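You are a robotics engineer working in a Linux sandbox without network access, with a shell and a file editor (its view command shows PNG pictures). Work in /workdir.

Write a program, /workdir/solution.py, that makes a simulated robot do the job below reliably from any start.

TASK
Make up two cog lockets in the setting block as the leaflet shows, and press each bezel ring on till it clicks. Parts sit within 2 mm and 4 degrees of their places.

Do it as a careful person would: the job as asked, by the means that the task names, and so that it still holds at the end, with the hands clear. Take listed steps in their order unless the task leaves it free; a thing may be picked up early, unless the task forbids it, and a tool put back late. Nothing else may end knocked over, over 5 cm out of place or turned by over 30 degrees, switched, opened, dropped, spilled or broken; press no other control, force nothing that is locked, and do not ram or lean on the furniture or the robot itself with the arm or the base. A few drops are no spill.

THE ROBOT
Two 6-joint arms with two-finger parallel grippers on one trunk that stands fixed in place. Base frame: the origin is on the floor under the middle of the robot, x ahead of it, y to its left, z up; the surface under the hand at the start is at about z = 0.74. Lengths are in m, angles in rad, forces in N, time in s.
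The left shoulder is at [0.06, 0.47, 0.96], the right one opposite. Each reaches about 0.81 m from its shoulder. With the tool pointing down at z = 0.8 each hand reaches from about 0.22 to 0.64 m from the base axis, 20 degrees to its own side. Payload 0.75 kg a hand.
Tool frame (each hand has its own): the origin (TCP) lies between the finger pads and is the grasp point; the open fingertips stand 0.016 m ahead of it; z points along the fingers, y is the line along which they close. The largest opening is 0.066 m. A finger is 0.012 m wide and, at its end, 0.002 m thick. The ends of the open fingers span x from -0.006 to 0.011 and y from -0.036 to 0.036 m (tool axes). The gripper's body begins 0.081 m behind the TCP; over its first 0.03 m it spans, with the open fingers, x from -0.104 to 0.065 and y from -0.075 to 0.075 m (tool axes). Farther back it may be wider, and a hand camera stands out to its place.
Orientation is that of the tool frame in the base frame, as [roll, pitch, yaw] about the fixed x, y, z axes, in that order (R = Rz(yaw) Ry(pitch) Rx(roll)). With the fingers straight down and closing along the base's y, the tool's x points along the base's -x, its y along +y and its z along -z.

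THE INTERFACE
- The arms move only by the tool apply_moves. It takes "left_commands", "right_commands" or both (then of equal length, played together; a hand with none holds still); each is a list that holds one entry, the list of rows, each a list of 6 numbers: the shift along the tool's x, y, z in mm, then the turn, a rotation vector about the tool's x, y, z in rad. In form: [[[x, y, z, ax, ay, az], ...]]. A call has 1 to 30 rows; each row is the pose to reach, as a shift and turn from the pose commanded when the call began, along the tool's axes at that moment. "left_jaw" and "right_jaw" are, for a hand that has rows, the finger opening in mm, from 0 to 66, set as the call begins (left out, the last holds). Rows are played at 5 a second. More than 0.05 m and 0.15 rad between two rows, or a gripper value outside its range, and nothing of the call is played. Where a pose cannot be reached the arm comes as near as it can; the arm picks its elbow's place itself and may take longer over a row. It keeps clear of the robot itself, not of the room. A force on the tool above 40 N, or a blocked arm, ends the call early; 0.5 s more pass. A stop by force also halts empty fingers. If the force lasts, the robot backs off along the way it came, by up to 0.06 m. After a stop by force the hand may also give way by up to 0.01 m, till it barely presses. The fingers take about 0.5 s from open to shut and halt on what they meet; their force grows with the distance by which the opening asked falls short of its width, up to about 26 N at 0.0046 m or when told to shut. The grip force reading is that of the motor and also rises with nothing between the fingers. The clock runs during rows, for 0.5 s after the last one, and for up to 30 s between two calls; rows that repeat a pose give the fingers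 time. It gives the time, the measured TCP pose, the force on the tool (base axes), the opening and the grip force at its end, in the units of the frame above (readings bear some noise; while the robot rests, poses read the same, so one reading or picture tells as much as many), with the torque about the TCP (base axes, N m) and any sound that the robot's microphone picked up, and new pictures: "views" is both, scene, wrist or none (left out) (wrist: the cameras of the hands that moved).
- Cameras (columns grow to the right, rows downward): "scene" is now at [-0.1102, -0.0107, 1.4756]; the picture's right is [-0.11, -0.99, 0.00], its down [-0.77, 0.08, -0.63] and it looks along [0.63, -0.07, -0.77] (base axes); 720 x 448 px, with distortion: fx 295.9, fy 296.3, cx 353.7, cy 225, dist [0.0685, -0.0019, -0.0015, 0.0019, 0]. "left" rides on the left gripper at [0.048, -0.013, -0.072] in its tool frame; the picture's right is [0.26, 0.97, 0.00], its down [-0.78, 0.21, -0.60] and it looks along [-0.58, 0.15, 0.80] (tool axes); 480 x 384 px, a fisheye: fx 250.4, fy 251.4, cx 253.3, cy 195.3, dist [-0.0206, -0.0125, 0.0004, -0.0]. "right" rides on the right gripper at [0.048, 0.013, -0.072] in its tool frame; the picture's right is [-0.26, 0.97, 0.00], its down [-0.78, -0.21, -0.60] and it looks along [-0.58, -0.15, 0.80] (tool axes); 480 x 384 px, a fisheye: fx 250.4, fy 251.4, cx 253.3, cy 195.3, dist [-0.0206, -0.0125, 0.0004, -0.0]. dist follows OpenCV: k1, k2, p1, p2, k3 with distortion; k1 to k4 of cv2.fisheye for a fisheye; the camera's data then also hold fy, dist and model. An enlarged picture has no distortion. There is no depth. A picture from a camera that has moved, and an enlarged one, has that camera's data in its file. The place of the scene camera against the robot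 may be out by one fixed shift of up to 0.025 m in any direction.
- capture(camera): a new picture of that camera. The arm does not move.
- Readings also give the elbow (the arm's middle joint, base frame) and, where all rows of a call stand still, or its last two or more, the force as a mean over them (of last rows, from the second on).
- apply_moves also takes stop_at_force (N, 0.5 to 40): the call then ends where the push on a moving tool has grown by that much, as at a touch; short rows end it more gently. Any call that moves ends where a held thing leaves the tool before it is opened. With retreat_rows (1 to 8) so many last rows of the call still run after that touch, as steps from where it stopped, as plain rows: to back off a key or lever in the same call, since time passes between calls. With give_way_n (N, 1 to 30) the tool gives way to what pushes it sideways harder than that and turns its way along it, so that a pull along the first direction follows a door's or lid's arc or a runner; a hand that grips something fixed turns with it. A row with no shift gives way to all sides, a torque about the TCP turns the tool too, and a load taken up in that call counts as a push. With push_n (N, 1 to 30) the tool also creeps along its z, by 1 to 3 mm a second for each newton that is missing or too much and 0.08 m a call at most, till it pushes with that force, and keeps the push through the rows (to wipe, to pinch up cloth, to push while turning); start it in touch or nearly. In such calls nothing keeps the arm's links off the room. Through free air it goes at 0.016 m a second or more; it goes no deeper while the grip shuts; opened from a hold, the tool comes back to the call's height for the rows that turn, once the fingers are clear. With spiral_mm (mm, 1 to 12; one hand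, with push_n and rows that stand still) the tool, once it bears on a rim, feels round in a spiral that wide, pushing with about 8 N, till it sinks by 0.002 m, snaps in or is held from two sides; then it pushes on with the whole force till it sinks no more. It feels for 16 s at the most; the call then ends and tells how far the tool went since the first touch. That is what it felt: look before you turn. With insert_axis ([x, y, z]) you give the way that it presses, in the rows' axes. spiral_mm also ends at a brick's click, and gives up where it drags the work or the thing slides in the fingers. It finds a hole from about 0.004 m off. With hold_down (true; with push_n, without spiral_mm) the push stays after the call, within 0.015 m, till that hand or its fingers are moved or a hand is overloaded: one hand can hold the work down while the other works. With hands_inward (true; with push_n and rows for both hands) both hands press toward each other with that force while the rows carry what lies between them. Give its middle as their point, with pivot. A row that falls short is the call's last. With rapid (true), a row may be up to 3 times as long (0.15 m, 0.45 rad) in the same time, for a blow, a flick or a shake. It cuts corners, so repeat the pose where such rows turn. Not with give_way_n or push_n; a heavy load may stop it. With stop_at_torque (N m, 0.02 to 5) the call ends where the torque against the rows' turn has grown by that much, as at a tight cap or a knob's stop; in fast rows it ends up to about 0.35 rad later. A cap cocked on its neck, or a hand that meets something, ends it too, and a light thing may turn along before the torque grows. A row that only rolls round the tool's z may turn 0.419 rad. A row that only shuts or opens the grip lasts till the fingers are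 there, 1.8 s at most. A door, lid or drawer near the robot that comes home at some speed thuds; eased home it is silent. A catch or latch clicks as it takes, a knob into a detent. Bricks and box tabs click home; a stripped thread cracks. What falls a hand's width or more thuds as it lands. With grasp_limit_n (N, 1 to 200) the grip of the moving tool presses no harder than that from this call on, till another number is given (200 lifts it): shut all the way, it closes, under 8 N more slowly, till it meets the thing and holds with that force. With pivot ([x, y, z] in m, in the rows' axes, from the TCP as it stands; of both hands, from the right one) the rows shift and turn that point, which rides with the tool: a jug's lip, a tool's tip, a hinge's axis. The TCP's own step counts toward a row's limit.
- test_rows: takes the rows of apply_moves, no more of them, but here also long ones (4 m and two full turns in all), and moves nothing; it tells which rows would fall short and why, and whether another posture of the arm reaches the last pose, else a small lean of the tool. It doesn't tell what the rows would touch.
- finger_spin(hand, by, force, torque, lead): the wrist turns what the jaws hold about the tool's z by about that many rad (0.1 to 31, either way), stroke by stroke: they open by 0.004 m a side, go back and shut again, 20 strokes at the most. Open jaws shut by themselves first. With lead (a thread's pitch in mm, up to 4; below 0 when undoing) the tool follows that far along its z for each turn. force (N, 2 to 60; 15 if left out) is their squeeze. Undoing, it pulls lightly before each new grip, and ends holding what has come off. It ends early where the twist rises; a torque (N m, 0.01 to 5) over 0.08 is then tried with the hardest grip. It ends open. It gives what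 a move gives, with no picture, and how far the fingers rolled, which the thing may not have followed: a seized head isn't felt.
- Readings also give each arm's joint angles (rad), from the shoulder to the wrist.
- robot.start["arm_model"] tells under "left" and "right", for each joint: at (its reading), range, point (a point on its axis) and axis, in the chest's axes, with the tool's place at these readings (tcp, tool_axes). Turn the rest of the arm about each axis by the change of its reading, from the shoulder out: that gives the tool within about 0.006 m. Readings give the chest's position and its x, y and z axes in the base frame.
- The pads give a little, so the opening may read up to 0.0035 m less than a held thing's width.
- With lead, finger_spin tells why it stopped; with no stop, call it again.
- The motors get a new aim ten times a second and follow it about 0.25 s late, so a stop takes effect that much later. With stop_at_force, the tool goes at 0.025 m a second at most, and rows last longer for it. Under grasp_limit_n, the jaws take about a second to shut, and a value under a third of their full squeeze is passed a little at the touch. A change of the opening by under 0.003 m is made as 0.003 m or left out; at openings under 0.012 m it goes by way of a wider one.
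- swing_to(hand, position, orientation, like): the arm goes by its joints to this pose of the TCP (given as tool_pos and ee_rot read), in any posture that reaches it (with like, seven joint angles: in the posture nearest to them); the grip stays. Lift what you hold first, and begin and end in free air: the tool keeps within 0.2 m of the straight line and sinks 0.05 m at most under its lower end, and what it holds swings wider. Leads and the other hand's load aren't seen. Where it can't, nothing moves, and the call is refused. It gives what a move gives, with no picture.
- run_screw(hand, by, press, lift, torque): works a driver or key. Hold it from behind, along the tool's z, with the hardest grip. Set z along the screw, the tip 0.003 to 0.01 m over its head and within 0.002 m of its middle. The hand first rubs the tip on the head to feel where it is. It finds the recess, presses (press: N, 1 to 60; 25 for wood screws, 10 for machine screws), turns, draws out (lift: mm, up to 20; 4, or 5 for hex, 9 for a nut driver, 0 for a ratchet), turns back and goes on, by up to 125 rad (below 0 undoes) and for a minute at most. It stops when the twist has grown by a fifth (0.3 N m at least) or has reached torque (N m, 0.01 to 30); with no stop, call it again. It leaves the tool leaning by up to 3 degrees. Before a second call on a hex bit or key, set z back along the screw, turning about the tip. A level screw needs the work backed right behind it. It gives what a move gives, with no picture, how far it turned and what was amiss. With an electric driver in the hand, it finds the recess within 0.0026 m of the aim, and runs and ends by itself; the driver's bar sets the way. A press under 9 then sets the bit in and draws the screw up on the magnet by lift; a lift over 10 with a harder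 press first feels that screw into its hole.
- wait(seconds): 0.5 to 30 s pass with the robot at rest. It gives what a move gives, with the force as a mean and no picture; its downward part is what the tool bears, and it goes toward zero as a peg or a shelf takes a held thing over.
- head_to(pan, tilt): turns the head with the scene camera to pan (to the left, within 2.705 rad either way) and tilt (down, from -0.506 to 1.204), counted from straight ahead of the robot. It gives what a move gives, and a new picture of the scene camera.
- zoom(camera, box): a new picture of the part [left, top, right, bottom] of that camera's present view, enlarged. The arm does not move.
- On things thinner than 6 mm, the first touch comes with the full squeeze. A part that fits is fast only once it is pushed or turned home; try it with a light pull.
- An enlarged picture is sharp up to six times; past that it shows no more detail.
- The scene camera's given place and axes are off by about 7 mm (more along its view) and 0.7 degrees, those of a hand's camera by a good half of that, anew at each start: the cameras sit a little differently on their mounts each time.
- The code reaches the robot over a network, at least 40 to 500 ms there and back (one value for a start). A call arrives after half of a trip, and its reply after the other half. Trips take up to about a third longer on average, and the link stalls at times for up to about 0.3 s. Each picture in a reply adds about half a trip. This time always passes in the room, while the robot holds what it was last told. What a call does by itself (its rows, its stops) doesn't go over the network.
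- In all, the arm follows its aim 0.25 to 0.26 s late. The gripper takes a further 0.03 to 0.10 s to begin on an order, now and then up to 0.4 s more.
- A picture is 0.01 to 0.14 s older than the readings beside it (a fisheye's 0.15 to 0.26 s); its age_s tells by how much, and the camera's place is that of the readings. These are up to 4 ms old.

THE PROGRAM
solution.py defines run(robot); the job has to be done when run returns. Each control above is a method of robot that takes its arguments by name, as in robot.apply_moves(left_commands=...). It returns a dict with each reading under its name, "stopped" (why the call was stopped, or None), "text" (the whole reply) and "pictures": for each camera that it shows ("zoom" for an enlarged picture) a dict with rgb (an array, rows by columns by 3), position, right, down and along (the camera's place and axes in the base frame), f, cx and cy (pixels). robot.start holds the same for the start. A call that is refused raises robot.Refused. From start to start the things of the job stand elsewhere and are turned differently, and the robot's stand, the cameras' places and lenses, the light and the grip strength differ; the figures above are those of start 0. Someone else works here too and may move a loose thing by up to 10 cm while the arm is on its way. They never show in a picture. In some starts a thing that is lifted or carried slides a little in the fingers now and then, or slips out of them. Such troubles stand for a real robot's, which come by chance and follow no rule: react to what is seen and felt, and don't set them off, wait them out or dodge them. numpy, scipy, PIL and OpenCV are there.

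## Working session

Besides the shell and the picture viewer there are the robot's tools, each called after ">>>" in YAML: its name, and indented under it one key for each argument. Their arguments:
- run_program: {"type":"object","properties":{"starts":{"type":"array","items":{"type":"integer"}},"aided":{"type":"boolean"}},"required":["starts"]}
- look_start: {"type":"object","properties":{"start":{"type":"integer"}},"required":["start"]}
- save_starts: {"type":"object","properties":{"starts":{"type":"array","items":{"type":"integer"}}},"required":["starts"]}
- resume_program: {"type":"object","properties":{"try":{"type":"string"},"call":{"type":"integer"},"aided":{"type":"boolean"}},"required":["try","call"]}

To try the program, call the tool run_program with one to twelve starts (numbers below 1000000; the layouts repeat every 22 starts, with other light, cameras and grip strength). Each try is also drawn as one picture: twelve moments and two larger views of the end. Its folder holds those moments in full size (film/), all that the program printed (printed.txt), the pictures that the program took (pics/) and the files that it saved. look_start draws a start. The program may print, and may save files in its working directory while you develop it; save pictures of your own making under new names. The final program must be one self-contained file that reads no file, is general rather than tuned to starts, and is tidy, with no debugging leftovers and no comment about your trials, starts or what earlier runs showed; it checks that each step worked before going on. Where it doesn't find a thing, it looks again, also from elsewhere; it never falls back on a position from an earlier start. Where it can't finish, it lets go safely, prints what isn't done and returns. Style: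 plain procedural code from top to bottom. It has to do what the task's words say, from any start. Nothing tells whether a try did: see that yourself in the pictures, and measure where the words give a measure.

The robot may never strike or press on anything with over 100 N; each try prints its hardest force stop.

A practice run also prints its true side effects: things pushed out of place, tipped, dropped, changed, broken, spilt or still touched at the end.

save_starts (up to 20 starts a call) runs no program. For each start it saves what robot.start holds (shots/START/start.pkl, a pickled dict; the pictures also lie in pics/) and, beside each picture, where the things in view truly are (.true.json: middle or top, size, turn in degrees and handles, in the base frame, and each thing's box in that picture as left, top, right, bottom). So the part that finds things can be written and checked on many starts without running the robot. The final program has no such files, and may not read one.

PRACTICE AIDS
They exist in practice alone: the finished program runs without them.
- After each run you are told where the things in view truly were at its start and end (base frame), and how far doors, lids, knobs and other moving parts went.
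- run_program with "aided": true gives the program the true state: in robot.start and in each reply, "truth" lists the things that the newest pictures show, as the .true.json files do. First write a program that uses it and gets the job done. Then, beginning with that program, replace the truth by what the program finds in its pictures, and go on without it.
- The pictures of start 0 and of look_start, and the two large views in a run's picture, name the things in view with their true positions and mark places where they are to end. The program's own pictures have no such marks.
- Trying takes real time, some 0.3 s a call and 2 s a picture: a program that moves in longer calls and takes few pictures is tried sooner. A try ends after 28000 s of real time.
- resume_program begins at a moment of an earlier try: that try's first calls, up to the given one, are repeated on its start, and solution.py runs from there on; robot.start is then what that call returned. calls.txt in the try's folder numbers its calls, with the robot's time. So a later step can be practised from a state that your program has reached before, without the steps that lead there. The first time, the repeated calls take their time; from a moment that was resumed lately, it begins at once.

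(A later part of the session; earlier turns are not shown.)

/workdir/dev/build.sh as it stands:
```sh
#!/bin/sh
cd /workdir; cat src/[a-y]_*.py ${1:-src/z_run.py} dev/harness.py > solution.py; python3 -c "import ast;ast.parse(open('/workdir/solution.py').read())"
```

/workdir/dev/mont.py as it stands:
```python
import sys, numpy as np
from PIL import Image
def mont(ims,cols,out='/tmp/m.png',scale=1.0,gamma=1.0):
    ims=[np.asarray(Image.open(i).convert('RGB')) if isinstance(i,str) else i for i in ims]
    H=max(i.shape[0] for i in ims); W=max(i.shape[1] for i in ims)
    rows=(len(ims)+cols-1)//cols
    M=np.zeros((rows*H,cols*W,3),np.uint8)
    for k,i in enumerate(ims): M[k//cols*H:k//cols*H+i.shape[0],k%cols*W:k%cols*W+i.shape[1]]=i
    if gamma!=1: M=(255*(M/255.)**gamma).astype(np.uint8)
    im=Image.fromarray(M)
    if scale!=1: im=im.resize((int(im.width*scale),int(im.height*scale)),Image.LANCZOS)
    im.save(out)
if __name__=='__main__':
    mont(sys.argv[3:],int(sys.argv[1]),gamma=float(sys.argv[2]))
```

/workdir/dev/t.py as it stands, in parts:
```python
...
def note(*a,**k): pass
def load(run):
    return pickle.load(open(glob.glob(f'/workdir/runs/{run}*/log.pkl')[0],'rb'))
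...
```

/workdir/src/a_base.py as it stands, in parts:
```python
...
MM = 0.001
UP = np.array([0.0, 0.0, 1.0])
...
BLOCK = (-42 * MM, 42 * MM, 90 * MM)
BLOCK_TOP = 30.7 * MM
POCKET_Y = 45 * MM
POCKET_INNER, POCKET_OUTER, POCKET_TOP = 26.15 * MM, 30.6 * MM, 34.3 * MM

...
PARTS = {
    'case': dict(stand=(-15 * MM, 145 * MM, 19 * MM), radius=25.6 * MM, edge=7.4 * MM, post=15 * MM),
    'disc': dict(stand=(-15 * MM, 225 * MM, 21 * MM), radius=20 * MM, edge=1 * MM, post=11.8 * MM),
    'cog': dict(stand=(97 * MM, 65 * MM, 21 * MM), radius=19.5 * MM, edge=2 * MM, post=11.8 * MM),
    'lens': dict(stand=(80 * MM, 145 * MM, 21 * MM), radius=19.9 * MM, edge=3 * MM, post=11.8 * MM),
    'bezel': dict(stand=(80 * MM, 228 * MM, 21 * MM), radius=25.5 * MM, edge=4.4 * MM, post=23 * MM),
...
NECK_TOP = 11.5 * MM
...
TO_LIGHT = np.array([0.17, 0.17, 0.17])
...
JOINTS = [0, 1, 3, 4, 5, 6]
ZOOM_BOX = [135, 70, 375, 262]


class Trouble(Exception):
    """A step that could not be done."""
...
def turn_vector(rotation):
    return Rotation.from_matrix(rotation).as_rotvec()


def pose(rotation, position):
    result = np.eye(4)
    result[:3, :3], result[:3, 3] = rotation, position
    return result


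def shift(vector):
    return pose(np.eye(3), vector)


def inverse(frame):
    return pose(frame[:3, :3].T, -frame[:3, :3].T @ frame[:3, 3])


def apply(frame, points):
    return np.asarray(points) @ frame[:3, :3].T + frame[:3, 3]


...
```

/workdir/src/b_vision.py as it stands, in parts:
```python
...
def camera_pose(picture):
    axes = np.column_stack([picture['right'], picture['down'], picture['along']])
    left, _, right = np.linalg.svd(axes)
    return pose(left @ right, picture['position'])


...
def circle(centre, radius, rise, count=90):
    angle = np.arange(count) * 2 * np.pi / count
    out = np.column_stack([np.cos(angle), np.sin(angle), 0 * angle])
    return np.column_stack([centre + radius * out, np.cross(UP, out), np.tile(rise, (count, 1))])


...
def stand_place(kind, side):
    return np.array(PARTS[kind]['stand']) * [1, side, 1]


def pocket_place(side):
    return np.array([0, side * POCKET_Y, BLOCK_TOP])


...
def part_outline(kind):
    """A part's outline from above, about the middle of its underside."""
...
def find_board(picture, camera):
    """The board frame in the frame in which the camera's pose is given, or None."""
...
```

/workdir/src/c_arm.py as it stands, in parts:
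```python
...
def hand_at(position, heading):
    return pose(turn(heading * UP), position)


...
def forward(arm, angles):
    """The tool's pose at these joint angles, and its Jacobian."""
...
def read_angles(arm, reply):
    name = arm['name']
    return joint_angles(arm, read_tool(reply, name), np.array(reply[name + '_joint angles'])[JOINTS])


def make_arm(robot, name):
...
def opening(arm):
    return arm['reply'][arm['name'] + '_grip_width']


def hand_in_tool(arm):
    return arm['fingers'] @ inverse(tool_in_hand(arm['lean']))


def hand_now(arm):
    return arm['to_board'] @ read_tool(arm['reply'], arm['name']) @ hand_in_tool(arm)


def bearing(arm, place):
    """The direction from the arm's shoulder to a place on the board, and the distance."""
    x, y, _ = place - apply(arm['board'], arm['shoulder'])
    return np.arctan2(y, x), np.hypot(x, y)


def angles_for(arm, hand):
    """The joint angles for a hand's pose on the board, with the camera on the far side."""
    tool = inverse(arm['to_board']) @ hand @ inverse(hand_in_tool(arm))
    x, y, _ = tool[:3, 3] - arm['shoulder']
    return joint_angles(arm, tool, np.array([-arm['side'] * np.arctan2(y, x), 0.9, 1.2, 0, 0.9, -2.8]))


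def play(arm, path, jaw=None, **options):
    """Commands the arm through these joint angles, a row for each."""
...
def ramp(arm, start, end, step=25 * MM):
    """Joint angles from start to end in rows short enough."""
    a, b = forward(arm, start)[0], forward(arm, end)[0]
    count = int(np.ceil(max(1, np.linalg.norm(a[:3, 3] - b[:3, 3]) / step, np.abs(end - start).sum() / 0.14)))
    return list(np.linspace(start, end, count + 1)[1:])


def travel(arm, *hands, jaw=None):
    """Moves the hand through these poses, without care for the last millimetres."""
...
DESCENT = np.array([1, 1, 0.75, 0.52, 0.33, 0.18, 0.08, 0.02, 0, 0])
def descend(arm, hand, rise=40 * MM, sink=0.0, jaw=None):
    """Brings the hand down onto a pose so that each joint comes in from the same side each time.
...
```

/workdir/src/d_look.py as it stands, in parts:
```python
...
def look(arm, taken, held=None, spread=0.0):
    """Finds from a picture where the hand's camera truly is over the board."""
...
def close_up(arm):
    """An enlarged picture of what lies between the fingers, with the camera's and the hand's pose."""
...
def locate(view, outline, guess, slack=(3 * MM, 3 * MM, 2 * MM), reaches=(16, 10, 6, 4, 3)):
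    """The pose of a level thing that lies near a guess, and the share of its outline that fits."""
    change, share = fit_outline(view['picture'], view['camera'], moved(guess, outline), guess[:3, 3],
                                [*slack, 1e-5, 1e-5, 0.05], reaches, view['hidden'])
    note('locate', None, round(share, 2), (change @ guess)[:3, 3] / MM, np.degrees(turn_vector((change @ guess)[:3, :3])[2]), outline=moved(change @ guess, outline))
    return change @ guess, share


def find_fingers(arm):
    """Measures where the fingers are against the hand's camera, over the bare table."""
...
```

View /tmp/m.png

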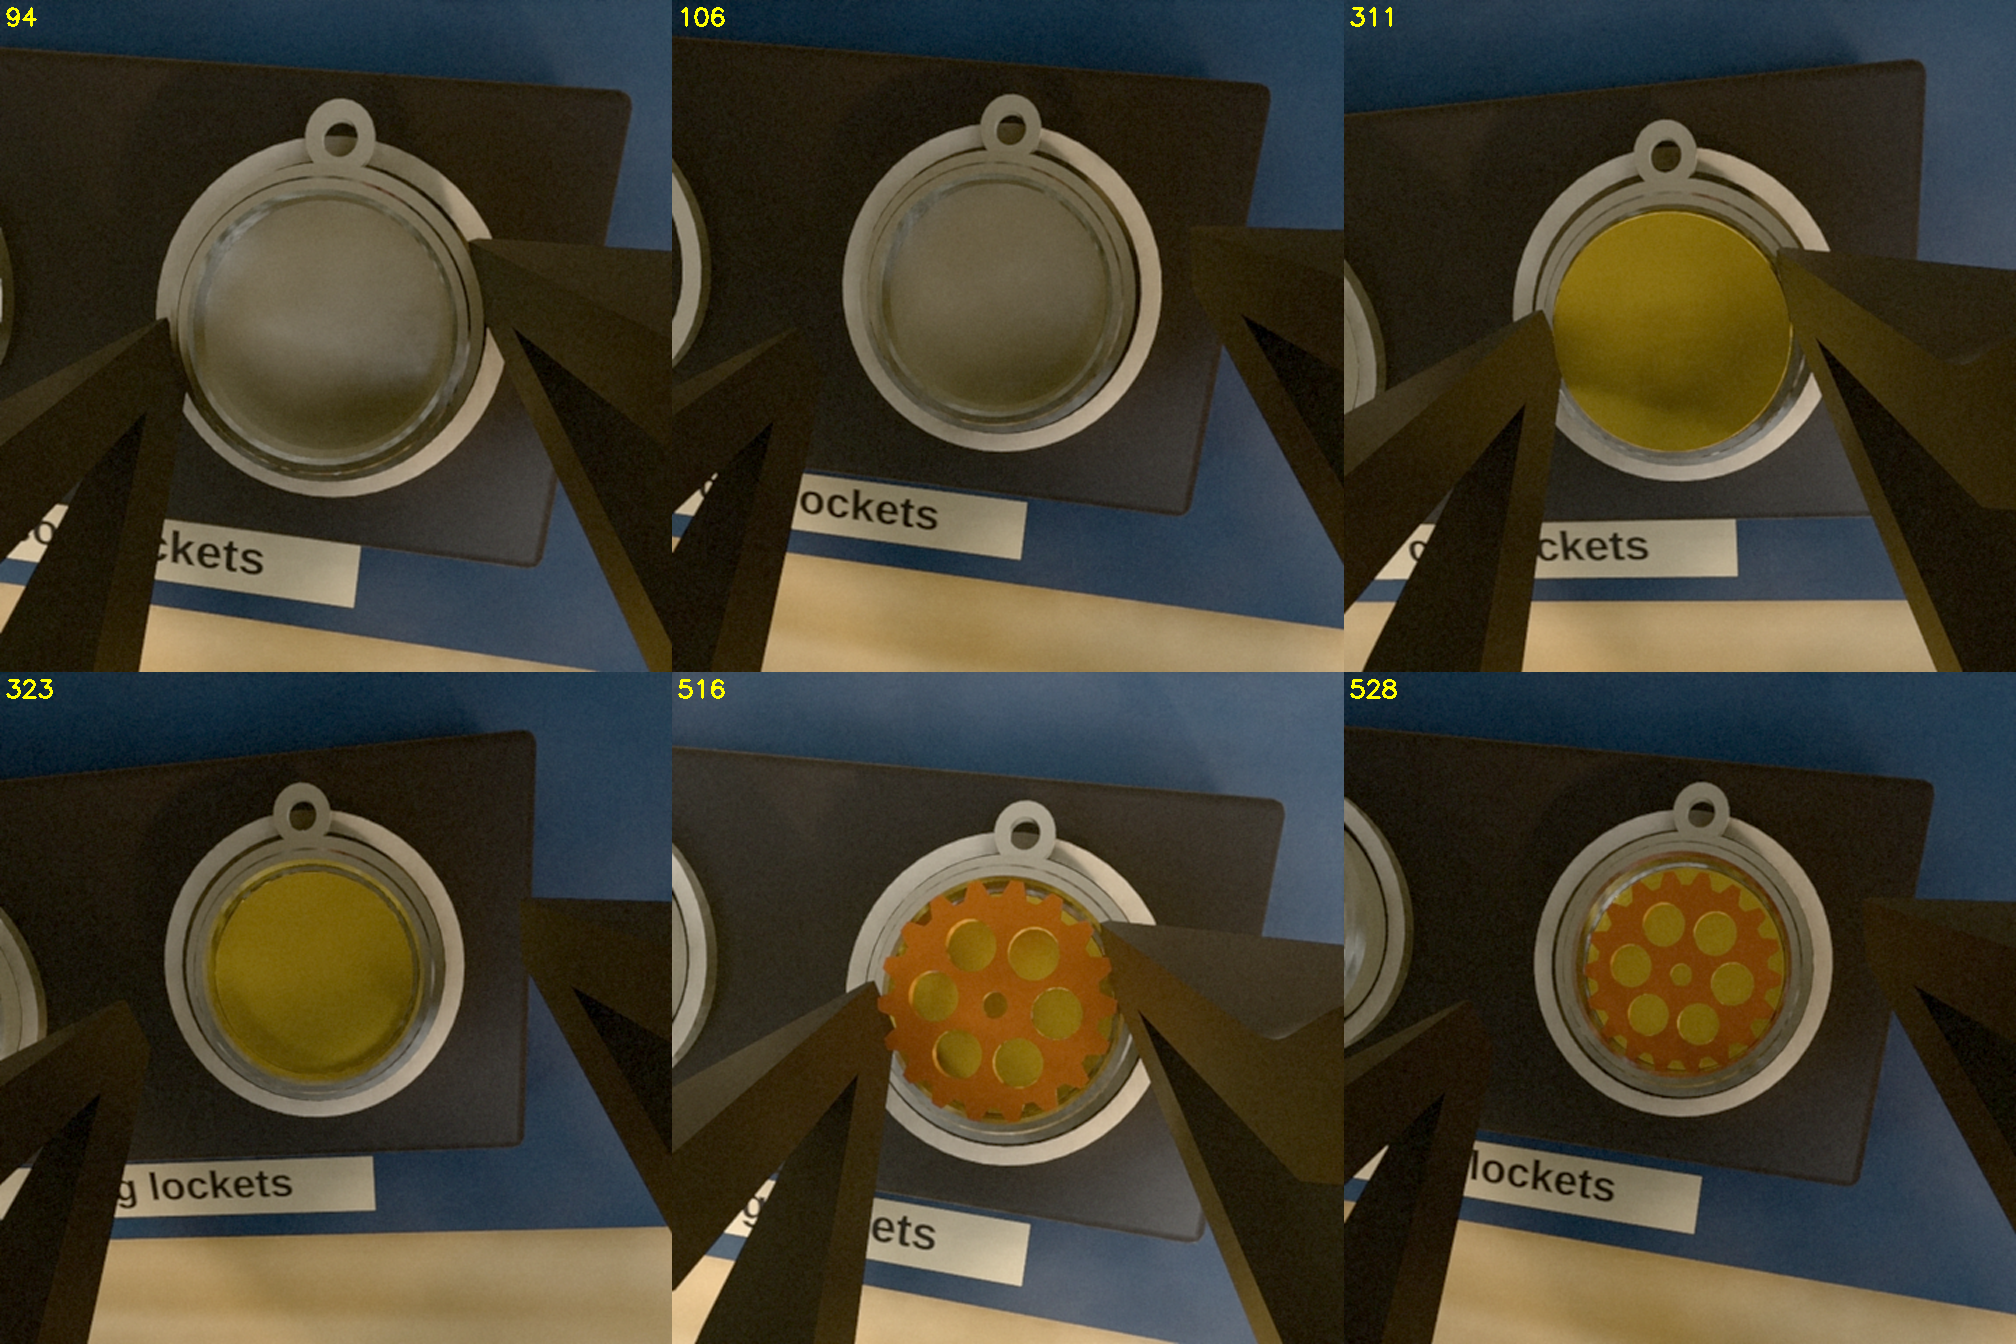

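```bash
cd /workdir && python3 - <<'E'
s=open('src/c_arm.py').read()
i=s.index('SWAY = ')
s=s[:i]+'''def descend(arm, hand, sink=0.0):
    """Lifts the hand a little and lowers it onto a pose, so that the joints lag alike each time.

    With sink, the command goes that much lower, to rest the hand lightly on what is there.
    """
    low = angles_for(arm, hand)
    up = (angles_for(arm, shift(MM * UP) @ hand) - low) / MM
    path = [low + arm['lag'] + (height - sink) * up for height in DESCENT]
    if not play(arm, ramp(arm, arm['command'], path[0]) + path):
        raise Trouble(f"the {arm['name']} arm was stopped: {arm['reply']['stopped']}")
    return hand[:3, 3] - hand_now(arm)[:3, 3]


def hand_jacobian(arm, angles):
    tool, jacobian = forward(arm, angles)
    lever = tool[:3, :3] @ hand_in_tool(arm)[:3, 3]
    axes = arm['to_board'][:3, :3]
    return np.vstack([axes @ (jacobian[:3] + np.cross(jacobian[3:].T, lever).T), axes @ jacobian[3:]])


def settle(arm, hand, across, along, tries=25):
    """Descends onto a pose in free air, learning the joints' lag, until the hand reads as there.

    The waist sticks when it is to turn very little, so the other joints make up for it.
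    """
    goal = angles_for(arm, hand)
    jacobian = hand_jacobian(arm, goal) * np.array([1, 1, 1, 0.02, 0.02, 0.02])[:, None]
    for attempt in range(tries):
        miss = descend(arm, hand)
        note('   settle', arm, -miss / MM, arm['lag'] * 1000)
        change = np.linalg.lstsq(jacobian[:, 1:], jacobian @ (goal - read_angles(arm, arm['reply'])), rcond=None)[0]
        arm['lag'][1:] += change * (0.9 if np.linalg.norm(miss) > 3 * MM else 0.45)
        if np.hypot(*miss[:2]) < across and abs(miss[2]) < along:
            return True
    return False


def land(arm, hand, across, tries=25):
    """Sets the hand down lightly, aiming with the wrist, until it reads as resting on a pose."""
    jacobian = hand_jacobian(arm, angles_for(arm, hand))[[0, 1, 5], 3:]
    sink = 2.5 * MM
    for attempt in range(tries):
        miss = descend(arm, hand, sink)
        note('   land', arm, -miss / MM, sink / MM, arm['reply'][arm['name'] + '_contact_force'])
        if np.hypot(*miss[:2]) < across:
            if miss[2] > -0.8 * MM or sink > 4 * MM:
                return True
        if miss[2] < -0.8 * MM:
            sink = min(sink + 0.7 * MM, 4.6 * MM)
        arm['lag'][3:] += np.linalg.solve(jacobian, miss * [1, 1, 0]) * (0.7 if np.hypot(*miss[:2]) > 1.5 * MM else 0.4)
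    return False


def set_jaw(arm, jaw, rows=2, ease=0.0, **options):
    """Moves the fingers; ease takes that much of the downward pull off the shoulder and elbow."""
    up = np.linalg.solve(hand_jacobian(arm, arm['command']), [0, 0, 1, 0, 0, 0])
    play(arm, [arm['command'] + ease * up * [0, 1, 1, 0, 0, 0]] * rows, jaw, **options)


'''
open('src/c_arm.py','w').write(s)
s=open('src/a_base.py').read()
s=s.replace("ZOOM_BOX = [135, 70, 375, 262]\n","ZOOM_BOX = [135, 70, 375, 262]\nDESCENT = MM * np.array([18, 10, 5, 3, 2, 1.5, 1, 0.5, 0])    # the rows of a descent, as heights\n")
s=s.replace("BLOCK_TOP = 30.7 * MM","BLOCK_TOP = 31 * MM").replace("POCKET_Y = 45 * MM","POCKET_Y = 45.4 * MM").replace("34.3 * MM","34.7 * MM")
open('src/a_base.py','w').write(s)
E
cat > dev/x1.py <<'E'
GRIP = {'case': 2.5 * MM, 'disc': -1.8 * MM, 'cog': -1.5 * MM, 'lens': 0.3 * MM, 'bezel': 1.5 * MM}   # corner over the underside

def park(arm):
    place = np.array([-0.03, arm['side'] * 0.24, 0.16])
    now = hand_now(arm)
    travel(arm, shift([0, 0, max(0, 0.10 - now[2, 3])]) @ now, hand_at(place, bearing(arm, place)[0] + arm['side'] * 0.25))

def hand_for(part, held, heading):
    hand = hand_at(np.zeros(3), heading)
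    return shift(part - apply(hand, held)) @ hand

def move_part(arms, taken, kind, side):
    stand, pocket = stand_place(kind, side), pocket_place(side)
    arm = min(arms, key=lambda a: max(bearing(a, stand)[1], bearing(a, pocket)[1]))
    for other in arms:
        if other is not arm and not other.get('parked'):
            park(other); other['parked'] = True
    arm['parked'] = False
    heading = arm['side'] * (max(arm['side'] * bearing(arm, p)[0] for p in (stand, pocket)) + 0.2)
    arm['lean'] = float(np.interp(min(bearing(arm, p)[1] for p in (stand, pocket)), (0.43, 0.53), (0.35, 0.5)))
    note('PART', arm, kind, side, heading, arm['reply']['time_s'])
    P = PARTS[kind]; width = 2 * P['radius']; outline = part_outline(kind)
    want = np.array([1.0 * MM, 0, -GRIP[kind]])
    part = shift(stand)
    travel(arm, shift(0.055 * UP) @ hand_for(stand, want, heading), jaw=width + 14 * MM)
    look(arm, taken)
    settle(arm, shift(0.014 * UP) @ hand_for(stand, want, heading), 2.5 * MM, 3 * MM)
    look(arm, taken)
    part, share = locate(close_up(arm), outline, part, slack=(3 * MM, 3 * MM, 0.5 * MM))
    for k in range(4):
        settle(arm, hand_for(part[:3, 3], want, heading), 0.8 * MM, 0.6 * MM)
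        view = close_up(arm); part, share = locate(view, outline, part, slack=(3 * MM, 3 * MM, 0.5 * MM))
        miss = (inverse(view['hand']) @ part)[:3, 3] - want
        note('before grip', arm, miss / MM)
        if np.abs(miss).max() < 1.1 * MM: break
    set_jaw(arm, 0, 6, ease=4 * MM, grasp_limit_n=6)
    view = close_up(arm); part, share = locate(view, outline, part, slack=(3 * MM, 3 * MM, 0.5 * MM))
    held = inverse(view['hand']) @ part
    note('gripped', arm, held[:3, 3] / MM, opening(arm) / MM, arm['reply'][arm['name'] + '_gripper_force'])
    taken.add((kind, side))
    travel(arm, shift(0.05 * UP) @ hand_now(arm))
    view = close_up(arm); part, share = locate(view, outline, view['hand'] @ held, slack=(3 * MM, 3 * MM, 0.5 * MM))
    if share > 0.7: held = inverse(view['hand']) @ part
    note('lifted', arm, held[:3, 3] / MM, opening(arm) / MM)
    rest = {'case': max(-held[2, 3], POCKET_TOP - BLOCK_TOP), 'bezel': NECK_TOP - 1.0 * MM - held[2, 3]}.get(kind, NECK_TOP)
    hover = (POCKET_TOP - BLOCK_TOP if kind == 'case' else NECK_TOP) + max(0, -held[2, 3]) + 6 * MM
    def goal(target, height):
        hand = hand_for(target, held[:3, 3], heading); hand[2, 3] = target[2] + height; return hand
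    travel(arm, goal(pocket, hover + 0.035))
    look(arm, taken, held)
    settle(arm, goal(pocket, hover + 8 * MM), 3 * MM, 3 * MM)
    look(arm, taken, held)
    settle(arm, goal(pocket, hover), 1.2 * MM, 1.5 * MM)
    ring = circle((POCKET_TOP - BLOCK_TOP) * UP, POCKET_OUTER, -TO_LIGHT, 150)
    view = close_up(arm)
    target, share = locate(view, ring, shift(pocket), reaches=(8, 6, 4, 3))
    note('above', arm, ((view['hand'] @ held)[:3, 3] - target[:3, 3]) / MM)
    for k in range(4):
        land(arm, goal(target[:3, 3], rest), 0.4 * MM)
        view = close_up(arm); target, share = locate(view, ring, target, reaches=(6, 4, 3))
        miss = (view['hand'] @ held)[:3, 3] - target[:3, 3]
        note('down', arm, miss / MM, 'hand z', (view['hand'][2, 3] - target[2, 3]) / MM, rest / MM)
        if np.hypot(*miss[:2]) < 0.45 * MM: break
    set_jaw(arm, opening(arm) + 3.1 * MM, 2)
    view = close_up(arm); target, share = locate(view, ring, target, reaches=(6, 4, 3))
    note('released', arm, ((view['hand'] @ held)[:3, 3] - target[:3, 3]) / MM, opening(arm) / MM)
    travel(arm, shift(0.025 * UP) @ hand_now(arm))
    set_jaw(arm, 66 * MM)
    look(arm, taken)
    view = close_up(arm); target, share = locate(view, ring, shift(pocket), reaches=(8, 6, 4, 3))
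    if kind == 'bezel':
        set_jaw(arm, 41 * MM)
        held = np.eye(4)
        settle(arm, goal(target[:3, 3], 23 * MM), 1.2 * MM, 1.5 * MM)
        land(arm, goal(target[:3, 3], 15 * MM), 0.7 * MM)
        view = close_up(arm)
        down = (forward(arm, arm['command'])[0][:3, :3].T @ arm['to_board'][:3, :3].T @ -UP).tolist()
        for force in (10, 20, 30):
            play(arm, [arm['command']] * 12, push_n=force, insert_axis=down)
            print(arm['reply']['text'])
            note('push', arm, force, (hand_now(arm)[:3, 3] - target[:3, 3]) / MM, arm['reply'][arm['name'] + '_contact_force'], arm['reply']['stopped'])
            close_up(arm)
            if 'click' in arm['reply']['text']: break
        travel(arm, shift(0.025 * UP) @ hand_now(arm))
        set_jaw(arm, 66 * MM)
        look(arm, taken)
        close_up(arm)
    travel(arm, shift(0.03 * UP) @ hand_now(arm))
    return arm

def run(robot):
    arms = [make_arm(robot, n) for n in ('right', 'left')]
    scene = robot.start['pictures']['scene']
    board = find_board(scene, camera_pose(scene))
    taken = set()
    for arm in arms:
        arm['board'] = arm['to_board'] = inverse(board)
        find_fingers(arm); arm['lean'] = 0.45
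        park(arm); arm['parked'] = True
        look(arm, taken, spread=0.06)
        arm['board'] = arm['to_board']
    for kind in PARTS:
        for side in (-1, 1):
            move_part(arms, taken, kind, side)
    for arm in arms: park(arm)
E
cat > dev/t9.py <<'E'
exec(open('/workdir/dev/t.py').read())
import os
for s in range(12):
    st=pickle.load(open(f'/workdir/shots/{s}/start.pkl','rb')); p=st['pictures']['scene']
    b=find_board(p,camera_pose(p))
    print(s,None if b is None else (b[:3,3]*1000,np.degrees(turn_vector(b[:3,:3])[2]).round(1)))
E
python3 dev/t9.py; sh dev/build.sh dev/x1.py
```

```text
0 (array([ 488., -108.,  740.]), np.float64(0.0))
1 (array([ 496., -112.,  740.]), np.float64(0.0))
2 (array([492., -88., 740.]), np.float64(-2.0))
3 (array([ 472., -108.,  740.]), np.float64(0.0))
4 (array([484., -88., 740.]), np.float64(2.0))
5 (array([ 476., -100.,  740.]), np.float64(0.0))
6 (array([500., -56., 740.]), np.float64(0.0))
7 (array([484., -96., 740.]), np.float64(0.0))
8 (array([492., -84., 740.]), np.float64(0.0))
9 (array([ 492., -108.,  740.]), np.float64(0.0))
10 (array([ 492., -100.,  740.]), np.float64(0.0))
11 (array([536., -52., 740.]), np.float64(0.0))
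```

>>> run_program:
  starts: [0,6]

```text
start 0: the program crashed; ended at 412 s after 197 calls; force stops 0; side effects: none; picture: runs/015_start0/film.png
truly, at the start (base frame, m): locket case middle [0.471, 0.045, 0.765], turned -90.0 degrees; finished brass disc middle [0.467, 0.125, 0.761], turned -90.0 degrees; copper cog middle [0.579, -0.035, 0.762], turned -90.0 degrees; domed lens middle [0.562, 0.045, 0.765], turned -90.0 degrees; locket case middle [0.471, -0.245, 0.765], turned -90.0 degrees; finished brass disc middle [0.467, -0.325, 0.761], turned -90.0 degrees; copper cog middle [0.579, -0.165, 0.762], turned -90.0 degrees; domed lens middle [0.562, -0.245, 0.765], turned -90.0 degrees; bezel ring middle [0.562, 0.128, 0.764], turned -90.0 degrees; bezel ring middle [0.562, -0.328, 0.764], turned -90.0 degrees; setting block middle [0.482, -0.1, 0.762], turned -90.0 degrees; blue job board middle [0.517, -0.1, 0.752], turned -90.0 degrees; locket leaflet middle [0.768, -0.165, 0.873], turned -95.0 degrees
truly, at the end (base frame, m): locket case middle [0.485, -0.057, 0.777], turned -90.0 degrees; finished brass disc middle [0.467, 0.125, 0.761], turned -90.0 degrees; copper cog middle [0.579, -0.035, 0.762], turned -90.0 degrees; domed lens middle [0.562, 0.045, 0.765], turned -90.0 degrees; locket case middle [0.482, -0.147, 0.777], turned -84.0 degrees; finished brass disc middle [0.466, -0.325, 0.761], turned -87.0 degrees; copper cog middle [0.579, -0.165, 0.762], turned -90.0 degrees; domed lens middle [0.562, -0.245, 0.765], turned -90.0 degrees; bezel ring middle [0.562, 0.128, 0.764], turned -90.0 degrees; bezel ring middle [0.562, -0.328, 0.764], turned -90.0 degrees; setting block middle [0.479, -0.103, 0.762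], turned -92.0 degrees; blue job board middle [0.517, -0.1, 0.752], turned -90.0 degrees; locket leaflet middle [0.768, -0.165, 0.873], turned -95.0 degrees; wax tin middle [0.462, -0.71, 0.748], turned -90.0 degrees; pendant box middle [0.372, -0.71, 0.749], turned -86.0 degrees
truly, parts that move: teal mailer left inner wall turns from 90 (shut) to 0 (open) degrees: -0 at the start, -0 to -0 on the way, -0 at the end; teal mailer left wall top turns from 90 (shut) to 0 (open) degrees: -0 at the start, -0 to -0 on the way, -0 at the end
Traceback (most recent call last):
  File "solution.py", line 679, in run
    try: _run(_Robot(robot))
         ~~~~^^^^^^^^^^^^^^^
  File "solution.py", line 658, in run
    move_part(arms, taken, kind, side)
    ~~~~~~~~~^^^^^^^^^^^^^^^^^^^^^^^^^
  File "solution.py", line 595, in move_part
    travel(arm, shift(0.05 * UP) @ hand_now(arm))
    ~~~~~~^^^^^^^^^^^^^^^^^^^^^^^^^^^^^^^^^^^^^^^
  File "solution.py", line 437, in travel
    raise Trouble(f"the {arm['name']} arm was stopped: {arm['reply']['stopped']}")
<run_path>.Trouble: the right arm was stopped: stopped in row 4 (right hand): the held thing left the tool; the commanded pose is now the measured one

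start 6: the program crashed; ended at 1586 s after 758 calls; force stops 2, the hardest at 40 N; side effects: none; picture: runs/015_start6/film.png
truly, at the start (base frame, m): locket case middle [0.471, 0.095, 0.765], turned -90.0 degrees; finished brass disc middle [0.467, 0.175, 0.761], turned -90.0 degrees; copper cog middle [0.579, 0.015, 0.762], turned -90.0 degrees; domed lens middle [0.562, 0.095, 0.765], turned -90.0 degrees; locket case middle [0.471, -0.195, 0.765], turned -90.0 degrees; finished brass disc middle [0.467, -0.275, 0.761], turned -90.0 degrees; copper cog middle [0.579, -0.115, 0.762], turned -90.0 degrees; domed lens middle [0.562, -0.195, 0.765], turned -90.0 degrees; bezel ring middle [0.562, 0.178, 0.764], turned -90.0 degrees; bezel ring middle [0.562, -0.278, 0.764], turned -90.0 degrees; setting block middle [0.482, -0.05, 0.762], turned -90.0 degrees; blue job board middle [0.517, -0.05, 0.752], turned -90.0 degrees
truly, at the end (base frame, m): locket case middle [0.471, -0.025, 0.777], turned -137.0 degrees; finished brass disc middle [0.468, -0.022, 0.776], turned -111.0 degrees; copper cog middle [0.579, 0.013, 0.762], turned -90.0 degrees; domed lens middle [0.468, -0.022, 0.781], turned -107.0 degrees; locket case middle [0.477, -0.113, 0.777], turned -103.0 degrees; finished brass disc middle [0.473, -0.112, 0.776], turned -120.0 degrees; copper cog middle [0.581, -0.12, 0.762], turned -90.0 degrees; domed lens middle [0.473, -0.112, 0.781], turned -110.0 degrees; bezel ring middle [0.464, -0.022, 0.784], turned -114.0 degrees; bezel ring middle [0.473, -0.113, 0.783], turned -88.0 degrees; setting block middle [0.471, -0.068, 0.762], turned -88.0 degrees; blue job board middle [0.519, -0.053, 0.752], turned -90.0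 degrees; locket leaflet middle [0.789, 0.006, 0.873], turned -86.0 degrees; wax tin middle [0.462, -0.66, 0.748], turned -90.0 degrees; pendant box middle [0.372, -0.66, 0.749], turned -86.0 degrees; teal mailer left inner wall middle [0.282, -0.686, 0.741], turned to -0.0 degrees (shut 90.0, open 0.0)
truly, parts that move: teal mailer left inner wall turns from 90 (shut) to 0 (open) degrees: -0 at the start, -0 to -0 on the way, -0 at the end; teal mailer left wall top turns from 90 (shut) to 0 (open) degrees: -0 at the start, -0 to -0 on the way, -0 at the end
ight_contact_force: [-0.3, 0.4, -0.7]
right_mean force: [0.04, 0.04, 0.04]
right_moment: [-0.01, 0.02, -0.01]
right_grip_width: 0.0657
right_gripper_force: 0.1
right_joint angles: [0.459, 0.026, 0.0, 2.15, -0.351, 0.511, -2.555]
right_elbow: [0.1199, -0.44, 1.258]
left joints allow a turn about the tool's z of: [0.873, -5.061]
chest position: [-0.0003, 0.0003, 0.9601]
chest axes: [[1.0, 0.0, 0.0005], [0.0, 1.0, -0.0002], [-0.0005, 0.0002, 1.0]]
head pan, tilt: [-0.07, 0.927]
stops so far: 1, the hardest at 40 N
time_s: 1583.6
left_tool_pos: [0.4772, -0.0375, 0.794]
left_ee_rot: [-3.128, -0.625, -0.302]
left_contact_force: [-0.1, 1.0, 0.5]
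left_mean force: [-12.2, 15.64, 27.09]
left_moment: [-0.08, -0.05, -0.03]
left_grip_width: 0.0464
left_gripper_force: 2.4
left_joint angles: [1.0, 1.014, 0.0, 0.941, -0.583, 0.778, -2.103]
left_elbow: [0.214, 0.2291, 1.0679]
right_tool_pos: [0.4379, -0.3203, 0.9131]
right_ee_rot: [3.123, -0.506, 0.147]
right_contact_force: [0.6, 0.7, -1.3]
right_mean force: [0.2, -0.01, -0.03]
right_moment: [0.03, -0.01, 0.0]
right_grip_width: 0.0657
right_gripper_force: 0.1
right_joint angles: [0.459, 0.026, 0.0, 2.15, -0.351, 0.511, -2.555]
right_elbow: [0.1199, -0.44, 1.258]
left joints allow a turn about the tool's z of: [0.873, -5.061]
chest position: [0.0001, 0.0001, 0.9601]
chest axes: [[1.0, 0.0, 0.0], [0.0, 1.0, 0.0], [0.0, 0.0, 1.0]]
head pan, tilt: [-0.07, 0.927]
stops so far: 2, the hardest at 40 N
stopped in row 11 (left hand): the force on the tool passed its limit at 40 N (the readings are from after the stop); the commanded pose is now the measured one
Traceback (most recent call last):
  File "solution.py", line 679, in run
    try: _run(_Robot(robot))
         ~~~~^^^^^^^^^^^^^^^
  File "solution.py", line 658, in run
    move_part(arms, taken, kind, side)
    ~~~~~~~~~^^^^^^^^^^^^^^^^^^^^^^^^^
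  File "solution.py", line 638, in move_part
    travel(arm, shift(0.025 * UP) @ hand_now(arm))
    ~~~~~~^^^^^^^^^^^^^^^^^^^^^^^^^^^^^^^^^^^^^^^^
  File "solution.py", line 437, in travel
    raise Trouble(f"the {arm['name']} arm was stopped: {arm['reply']['stopped']}")
<run_path>.Trouble: the left arm was stopped: stopped in row 2 (left hand): the held thing left the tool; the commanded pose is now the measured one
```

```bash
cd /workdir && cut -c1-140 runs/015_start0/notes.txt | grep -v locate | head -150
```

```text
6 fingers r 1.0 [ 3.49  0.8  -0.05]
9 look r 0.93 [-0.71 -5.24 -2.49] [-0.73 -0.27  2.53]
13 fingers l 1.0 [ 0.13  3.71 -3.14]
16 look l 0.9 [14.49 -4.52 -9.44] [ 3.45  2.   -1.14]
17 PART r case -1 0.33156612398805624 13.1
20 look r 0.81 [ 4.6  -1.26  2.22] [ 0.08 -0.08  0.04]
22    settle r [3.57 1.17 4.63] [0. 0. 0. 0. 0. 0.]
24    settle r [0.06 1.37 1.91] [ 0.    4.17 10.13  6.   -9.79 -7.11]
26 look r 0.63 [ 0.66  1.22 -0.76] [ 0.03 -0.06 -0.06]
31    settle r [-0.36  0.81  0.5 ] [ 0.    6.46  8.67  1.22 -6.53 -2.11]
33    settle r [-0.86  0.58 -0.01] [ 0.    6.94  9.36 -6.86 -7.62  6.05]
35    settle r [-1.48  0.53 -1.43] [  0.     7.27   9.36 -15.16  -8.26  14.35]
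37    settle r [ 0.15 -0.9  -0.27] [  0.     6.3    9.09 -25.02  -8.11  25.67]
39    settle r [ 0.18 -0.66  0.26] [  0.     5.94   9.59 -20.82 -10.09  21.12]
43 before grip r [-1.16 -0.2  -0.24]
45    settle r [-0.96 -0.72 -0.69] [  0.     6.44   8.77 -15.16  -9.7   14.74]
47    settle r [-1.05  0.84  0.31] [  0.     6.47   7.66 -15.15 -10.07  13.72]
49    settle r [-0.43 -0.54 -0.96] [  0.     7.47   6.53 -23.71  -8.86  24.32]
51    settle r [-1.68  0.35 -1.04] [  0.     7.04   4.72 -18.94  -6.21  17.8 ]
53    settle r [-0.02 -1.19  0.64] [  0.     6.76   4.01 -28.81  -6.4   28.32]
55    settle r [-0.08  0.41 -0.76] [  0.     7.84   3.43 -23.26  -8.25  22.12]
57    settle r [-0.39  0.09 -1.38] [  0.     6.99   3.07 -23.74  -6.16  23.64]
59    settle r [-0.11  0.56  1.43] [  0.     5.65   2.56 -23.88  -4.27  25.58]
61    settle r [ 0.17 -0.89  0.44] [  0.     7.39   2.15 -27.84  -4.29  30.65]
63    settle r [-1.37 -0.41 -0.85] [  0.     7.96   2.14 -23.41  -6.04  23.9 ]
65    settle r [1.66 1.37 1.21] [  0.     7.61   2.61 -30.56  -9.41  31.05]
67    settle r [1.07 0.32 0.27] [  0.     7.87   2.95 -27.46  -5.63  29.33]
69    settle r [ 0.58 -0.11 -0.04] [  0.     7.46   3.53 -23.24  -4.33  23.57]
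73 before grip r [-2.05  0.01 -0.54]
75    settle r [-1.5  -0.35 -1.55] [  0.     7.2    3.24 -18.12  -2.82  16.89]
77    settle r [0.08 0.05 0.63] [  0.     6.15   3.42 -24.96  -5.03  25.31]
79    settle r [ 0.52 -0.16  0.35] [  0.     6.76   3.8  -26.19  -6.24  28.56]
83 before grip r [-1.89 -0.09 -0.65]
85    settle r [ 0.18 -0.52  0.85] [  0.     6.89   4.03 -22.94  -6.33  24.56]
87    settle r [0.95 1.29 1.59] [  0.     7.83   4.22 -20.98  -8.21  20.22]
89    settle r [0.02 0.8  0.55] [  0.     8.99   4.26 -22.28  -5.82  22.76]
91    settle r [0.04 0.05 0.24] [  0.     9.5    4.18 -26.17  -4.77  26.87]
95 before grip r [-1.25 -0.39 -0.41]
100 gripped r [-0.53  0.07 -3.01] 50.4 7.1
105 lifted r [-0.51  0.08 -3.09] 50.4
108 look r 0.81 [ 3.05 -1.    1.88] [0.11 0.12 0.22]
110    settle r [ 3.83 -2.6  -0.43] [  0.     9.7    4.4  -26.81  -5.29  28.67]
112    settle r [-0.   -1.04 -0.85] [  0.     4.24  10.7    7.38 -11.87  -5.68]
114 look r 0.77 [ 0.88  0.04 -0.24] [ 0.02  0.18 -0.12]
116    settle r [ 1.04  0.14 -0.68] [  0.     3.52  10.83   9.63 -13.39  -9.97]
120 above r [2.02 1.7  8.92]
122    land r [0.03 0.17 0.56] 2.5 [-0.3, -0.4, 7.3]
126 down r [1.6  1.45 1.52] hand z 4.611450375427845 3.700000000000002
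128    land r [-0.32  0.41  0.34] 2.5 [-1.9, -2.8, 7.5]
130    land r [-0.41  0.54  0.46] 2.5 [-0.5, -1.8, 6.9]
132    land r [-1.33 -0.17 -0.18] 2.5 [-4.2, -4.2, 7.9]
134    land r [-2.06 -0.65  0.08] 2.5 [-4.9, -5.5, 7.2]
136    land r [0.53 1.13 1.  ] 2.5 [-2.8, -2.4, 5.7]
138    land r [0.97 1.36 1.04] 3.2 [-0.7, -0.6, 6.5]
140    land r [-0.86 -0.63 -0.46] 3.9000000000000004 [-5.9, -4.7, 9.2]
142    land r [ 0.36 -0.05  0.07] 3.9000000000000004 [-2.7, -2.8, 9.2]
146 down r [ 3.41  2.23 -1.02] hand z 2.073790525900586 3.700000000000002
148    land r [ 0.69  0.5  -0.33] 2.5 [1.4, 0.8, 3.1]
150    land r [ 0.17  0.19 -0.74] 2.5 [1.4, 0.4, 4.3]
154 down r [2.75 1.46 2.05] hand z 5.146360893892296 3.700000000000002
156    land r [ 0.88  0.1  -0.18] 2.5 [-1.6, -1.3, 5.2]
158    land r [ 0.76  0.83 -0.07] 2.5 [0.1, -0.2, 4.8]
160    land r [0.68 0.51 0.33] 2.5 [2.0, 0.9, 4.4]
162    land r [-0.94  0.26 -0.35] 2.5 [-3.5, -3.7, 6.1]
164    land r [-0.84  0.27 -0.35] 2.5 [-2.3, -1.9, 5.0]
166    land r [ 0.62 -0.39  0.04] 2.5 [-0.8, -1.0, 5.3]
168    land r [ 0.19 -0.31  0.02] 2.5 [-1.3, -1.3, 4.5]
172 down r [2.85 1.82 0.68] hand z 3.774173111054248 3.700000000000002
177 released r [3.19 1.19 0.72] 53.199999999999996
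181 look r 0.59 [10.41  4.9  -0.17] [-0.62  3.18  0.84]
186 PART r case 1 0.5938046008336753 181.9
189 look r 0.93 [-3.02 -4.66  1.1 ] [ 0.23 -3.5  -0.86]
191    settle r [-2.01 -1.86 -5.05] [ 0.    2.29 11.17 -4.05 -6.57 -2.39]
193    settle r [ 1.03 -1.82 -0.27] [  0.    -3.08  10.33 -10.37 -11.99  10.94]
195 look r 0.86 [-0.44  0.66  0.7 ] [ 0.21 -0.23  0.01]
200    settle r [2.46 0.54 3.12] [  0.    -4.25  12.94  -6.1  -17.52   9.33]
202    settle r [-0.45 -0.45 -1.64] [  0.    -3.22  17.72   5.56 -18.68   2.45]
204    settle r [-0.4  -1.   -2.45] [  0.    -4.5   18.33   4.72 -19.73   3.68]
206    settle r [-0.26 -0.1  -1.23] [  0.    -6.23  18.72   4.84 -21.06   3.67]
208    settle r [-0.26 -0.1  -0.83] [  0.    -7.21  19.03   4.25 -21.02   4.33]
210    settle r [0.12 0.58 1.71] [  0.    -7.87  19.31   3.56 -21.28   5.1 ]
212    settle r [-0.57 -0.11 -0.93] [  0.    -6.77  19.53   2.9  -21.43   5.8 ]
214    settle r [-0.16  0.32  0.09] [  0.    -7.05  18.94   1.59 -21.03   7.36]
218 before grip r [-1.82 -0.96 -0.44]
220    settle r [0.03 1.2  1.76] [  0.    -7.24  19.57   0.5  -21.34   8.61]
222    settle r [-0.04  0.69  1.16] [  0.    -6.31  19.99  -1.19 -20.46  10.51]
224    settle r [-0.57 -2.8  -3.31] [  0.    -5.03  18.68  -1.81 -18.32  11.36]
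226    settle r [-0.57  0.12  0.8 ] [  0.    -6.23  12.64   4.01 -20.22   2.36]
228    settle r [0.79 0.74 1.7 ] [  0.    -5.46  12.8    1.85 -21.63   6.06]
230    settle r [-0.12 -0.31 -0.59] [  0.    -4.19  11.8    3.64 -18.99   5.17]
234 before grip r [-1.26  0.02  0.12]
236    settle r [-0.29 -0.31 -0.45] [  0.    -4.65  12.09   3.58 -19.75   4.32]
240 before grip r [-1.37 -0.18 -0.07]
242    settle r [-0.13 -0.04 -1.07] [  0.    -4.79  11.99   3.09 -20.36   3.79]
244    settle r [0.67 0.78 1.49] [  0.    -6.05  13.16   2.49 -21.13   3.37]
246    settle r [1.93 2.51 3.89] [  0.    -5.76  14.37   3.06 -21.01   3.58]
248    settle r [-0.44 -0.58  0.11] [  0.    -3.1   16.56   7.71 -12.73   1.06]
252 before grip r [-0.94 -0.16 -0.53]
257 gripped r [-0.06  0.01 -1.33] 50.099999999999994 7.2
262 lifted r [-0.03  0.01 -1.36] 50.099999999999994
265 look r 0.76 [ 2.89  6.33 -0.24] [-1.09  1.49  0.55]
267    settle r [-2.01  2.45  1.71] [  0.    -3.09  17.53   6.53 -15.89  -0.36]
269    settle r [-0.58 -1.33 -1.15] [  0.     1.43  13.94 -19.74  -8.35  23.51]
271 look r 0.78 [-1.83  0.36  0.64] [-0.27 -0.61  0.02]
273    settle r [-3.17 -3.04 -4.13] [  0.     1.46  12.29 -17.93  -8.63  20.51]
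275    settle r [-0.22 -0.65  0.02] [  0.     0.46   4.34 -25.31 -12.17  31.94]
279 above r [0.97 0.24 8.45]
281    land r [ 0.67  0.93 -0.13] 2.5 [-9.2, -10.1, 5.5]
283    land r [1.59 1.67 0.3 ] 2.5 [-2.6, -3.5, 3.5]
285    land r [-0.37  0.21 -0.28] 2.5 [-5.6, -5.7, 5.1]
287    land r [ 0.67 -0.1   0.35] 2.5 [-5.8, -5.3, 5.5]
289    land r [ 0.87 -0.09  0.24] 2.5 [-4.6, -5.8, 6.0]
291    land r [ 1.18 -0.09  0.34] 2.5 [-3.8, -5.0, 5.2]
293    land r [1.19 0.23 0.35] 2.5 [-2.3, -2.5, 4.1]
295    land r [0.62 0.33 0.52] 2.5 [1.7, 0.6, 3.5]
297    land r [0.76 0.21 0.43] 2.5 [-0.1, -1.4, 4.4]
299    land r [0.56 0.1  0.54] 2.5 [-1.8, -2.1, 4.6]
301    land r [-0.95 -0.03 -0.35] 2.5 [-2.7, -2.1, 4.4]
303    land r [-0.98 -0.08 -0.24] 2.5 [-3.4, -3.9, 4.1]
305    land r [ 0.37 -0.78  0.32] 2.5 [-5.6, -4.3, 5.9]
307    land r [ 0.68 -0.45  0.33] 2.5 [-4.5, -5.0, 6.1]
309    land r [ 0.63 -0.04  0.3 ] 2.5 [-4.4, -4.4, 5.7]
311    land r [0.63 0.06 0.3 ] 2.5 [-3.9, -5.3, 5.1]
313    land r [-0.23  0.26  0.18] 2.5 [-2.0, -2.2, 3.7]
317 down r [0.83 1.64 2.59] hand z 3.9496854203833127 3.700000000000002
319    land r [-1.11  0.73 -0.41] 2.5 [-2.5, -2.8, 4.7]
321    land r [-1.1   0.53 -0.41] 2.5 [-1.3, -2.2, 4.1]
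323    land r [0.52 0.   0.35] 2.5 [-1.1, -1.2, 4.3]
325    land r [0.52 0.12 0.25] 2.5 [-3.6, -3.6, 5.8]
327    land r [ 0.53 -0.29  0.36] 2.5 [-1.2, -2.3, 5.5]
329    land r [ 0.44 -0.28  0.37] 2.5 [-1.2, -1.8, 4.0]
331    land r [-1.09  0.29 -0.42] 2.5 [-3.7, -3.9, 4.5]
333    land r [-1.32  0.82 -0.43] 2.5 [-2.7, -3.9, 3.8]
335    land r [ 0.45 -0.53  0.16] 2.5 [-1.9, -2.2, 4.4]
337    land r [ 0.45 -0.65  0.15] 2.5 [-2.9, -3.9, 4.7]
339    land r [ 0.63 -0.34  0.04] 2.5 [-6.4, -6.8, 6.5]
341    land r [-0.7   0.65 -0.51] 2.5 [-5.4, -4.7, 5.7]
343    land r [0.19 0.09 0.43] 2.5 [-1.8, -3.3, 4.1]
347 down r [1.22 1.16 2.96] hand z 4.324696939423888 3.700000000000002
349    land r [-0.09 -0.11  0.38] 2.5 [-3.8, -3.6, 4.1]
353 down r [1.03 1.11 2.93] hand z 4.2960001577074385 3.700000000000002
355    land r [ 0.06 -0.22  0.37] 2.5 [-2.5, -2.8, 3.9]
359 down r [1.29 1.06 2.97] hand z 4.327834291700701 3.700000000000002
364 released r [1.21 1.59 2.98] 52.9
368 look r 0.79 [ 0.42  1.09 -0.19] [-0.99  0.15  0.7 ]
373 PART r disc -1 0.17367935163911719 353.9
376 look r 0.68 [-19.23  -5.18 -15.73] [ 2.09 -0.41 -1.02]
378    settle r [-3.14  0.39  0.82] [ 0.    1.08  3.18 -5.84  3.67 15.16]
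380    settle r [-1.32  0.12 -1.12] [  0.     6.99  -0.51 -34.36  -4.18  34.76]
382 look r 0.69 [-0.23 -4.18 -1.39] [ 1.3   0.45 -1.54]
```

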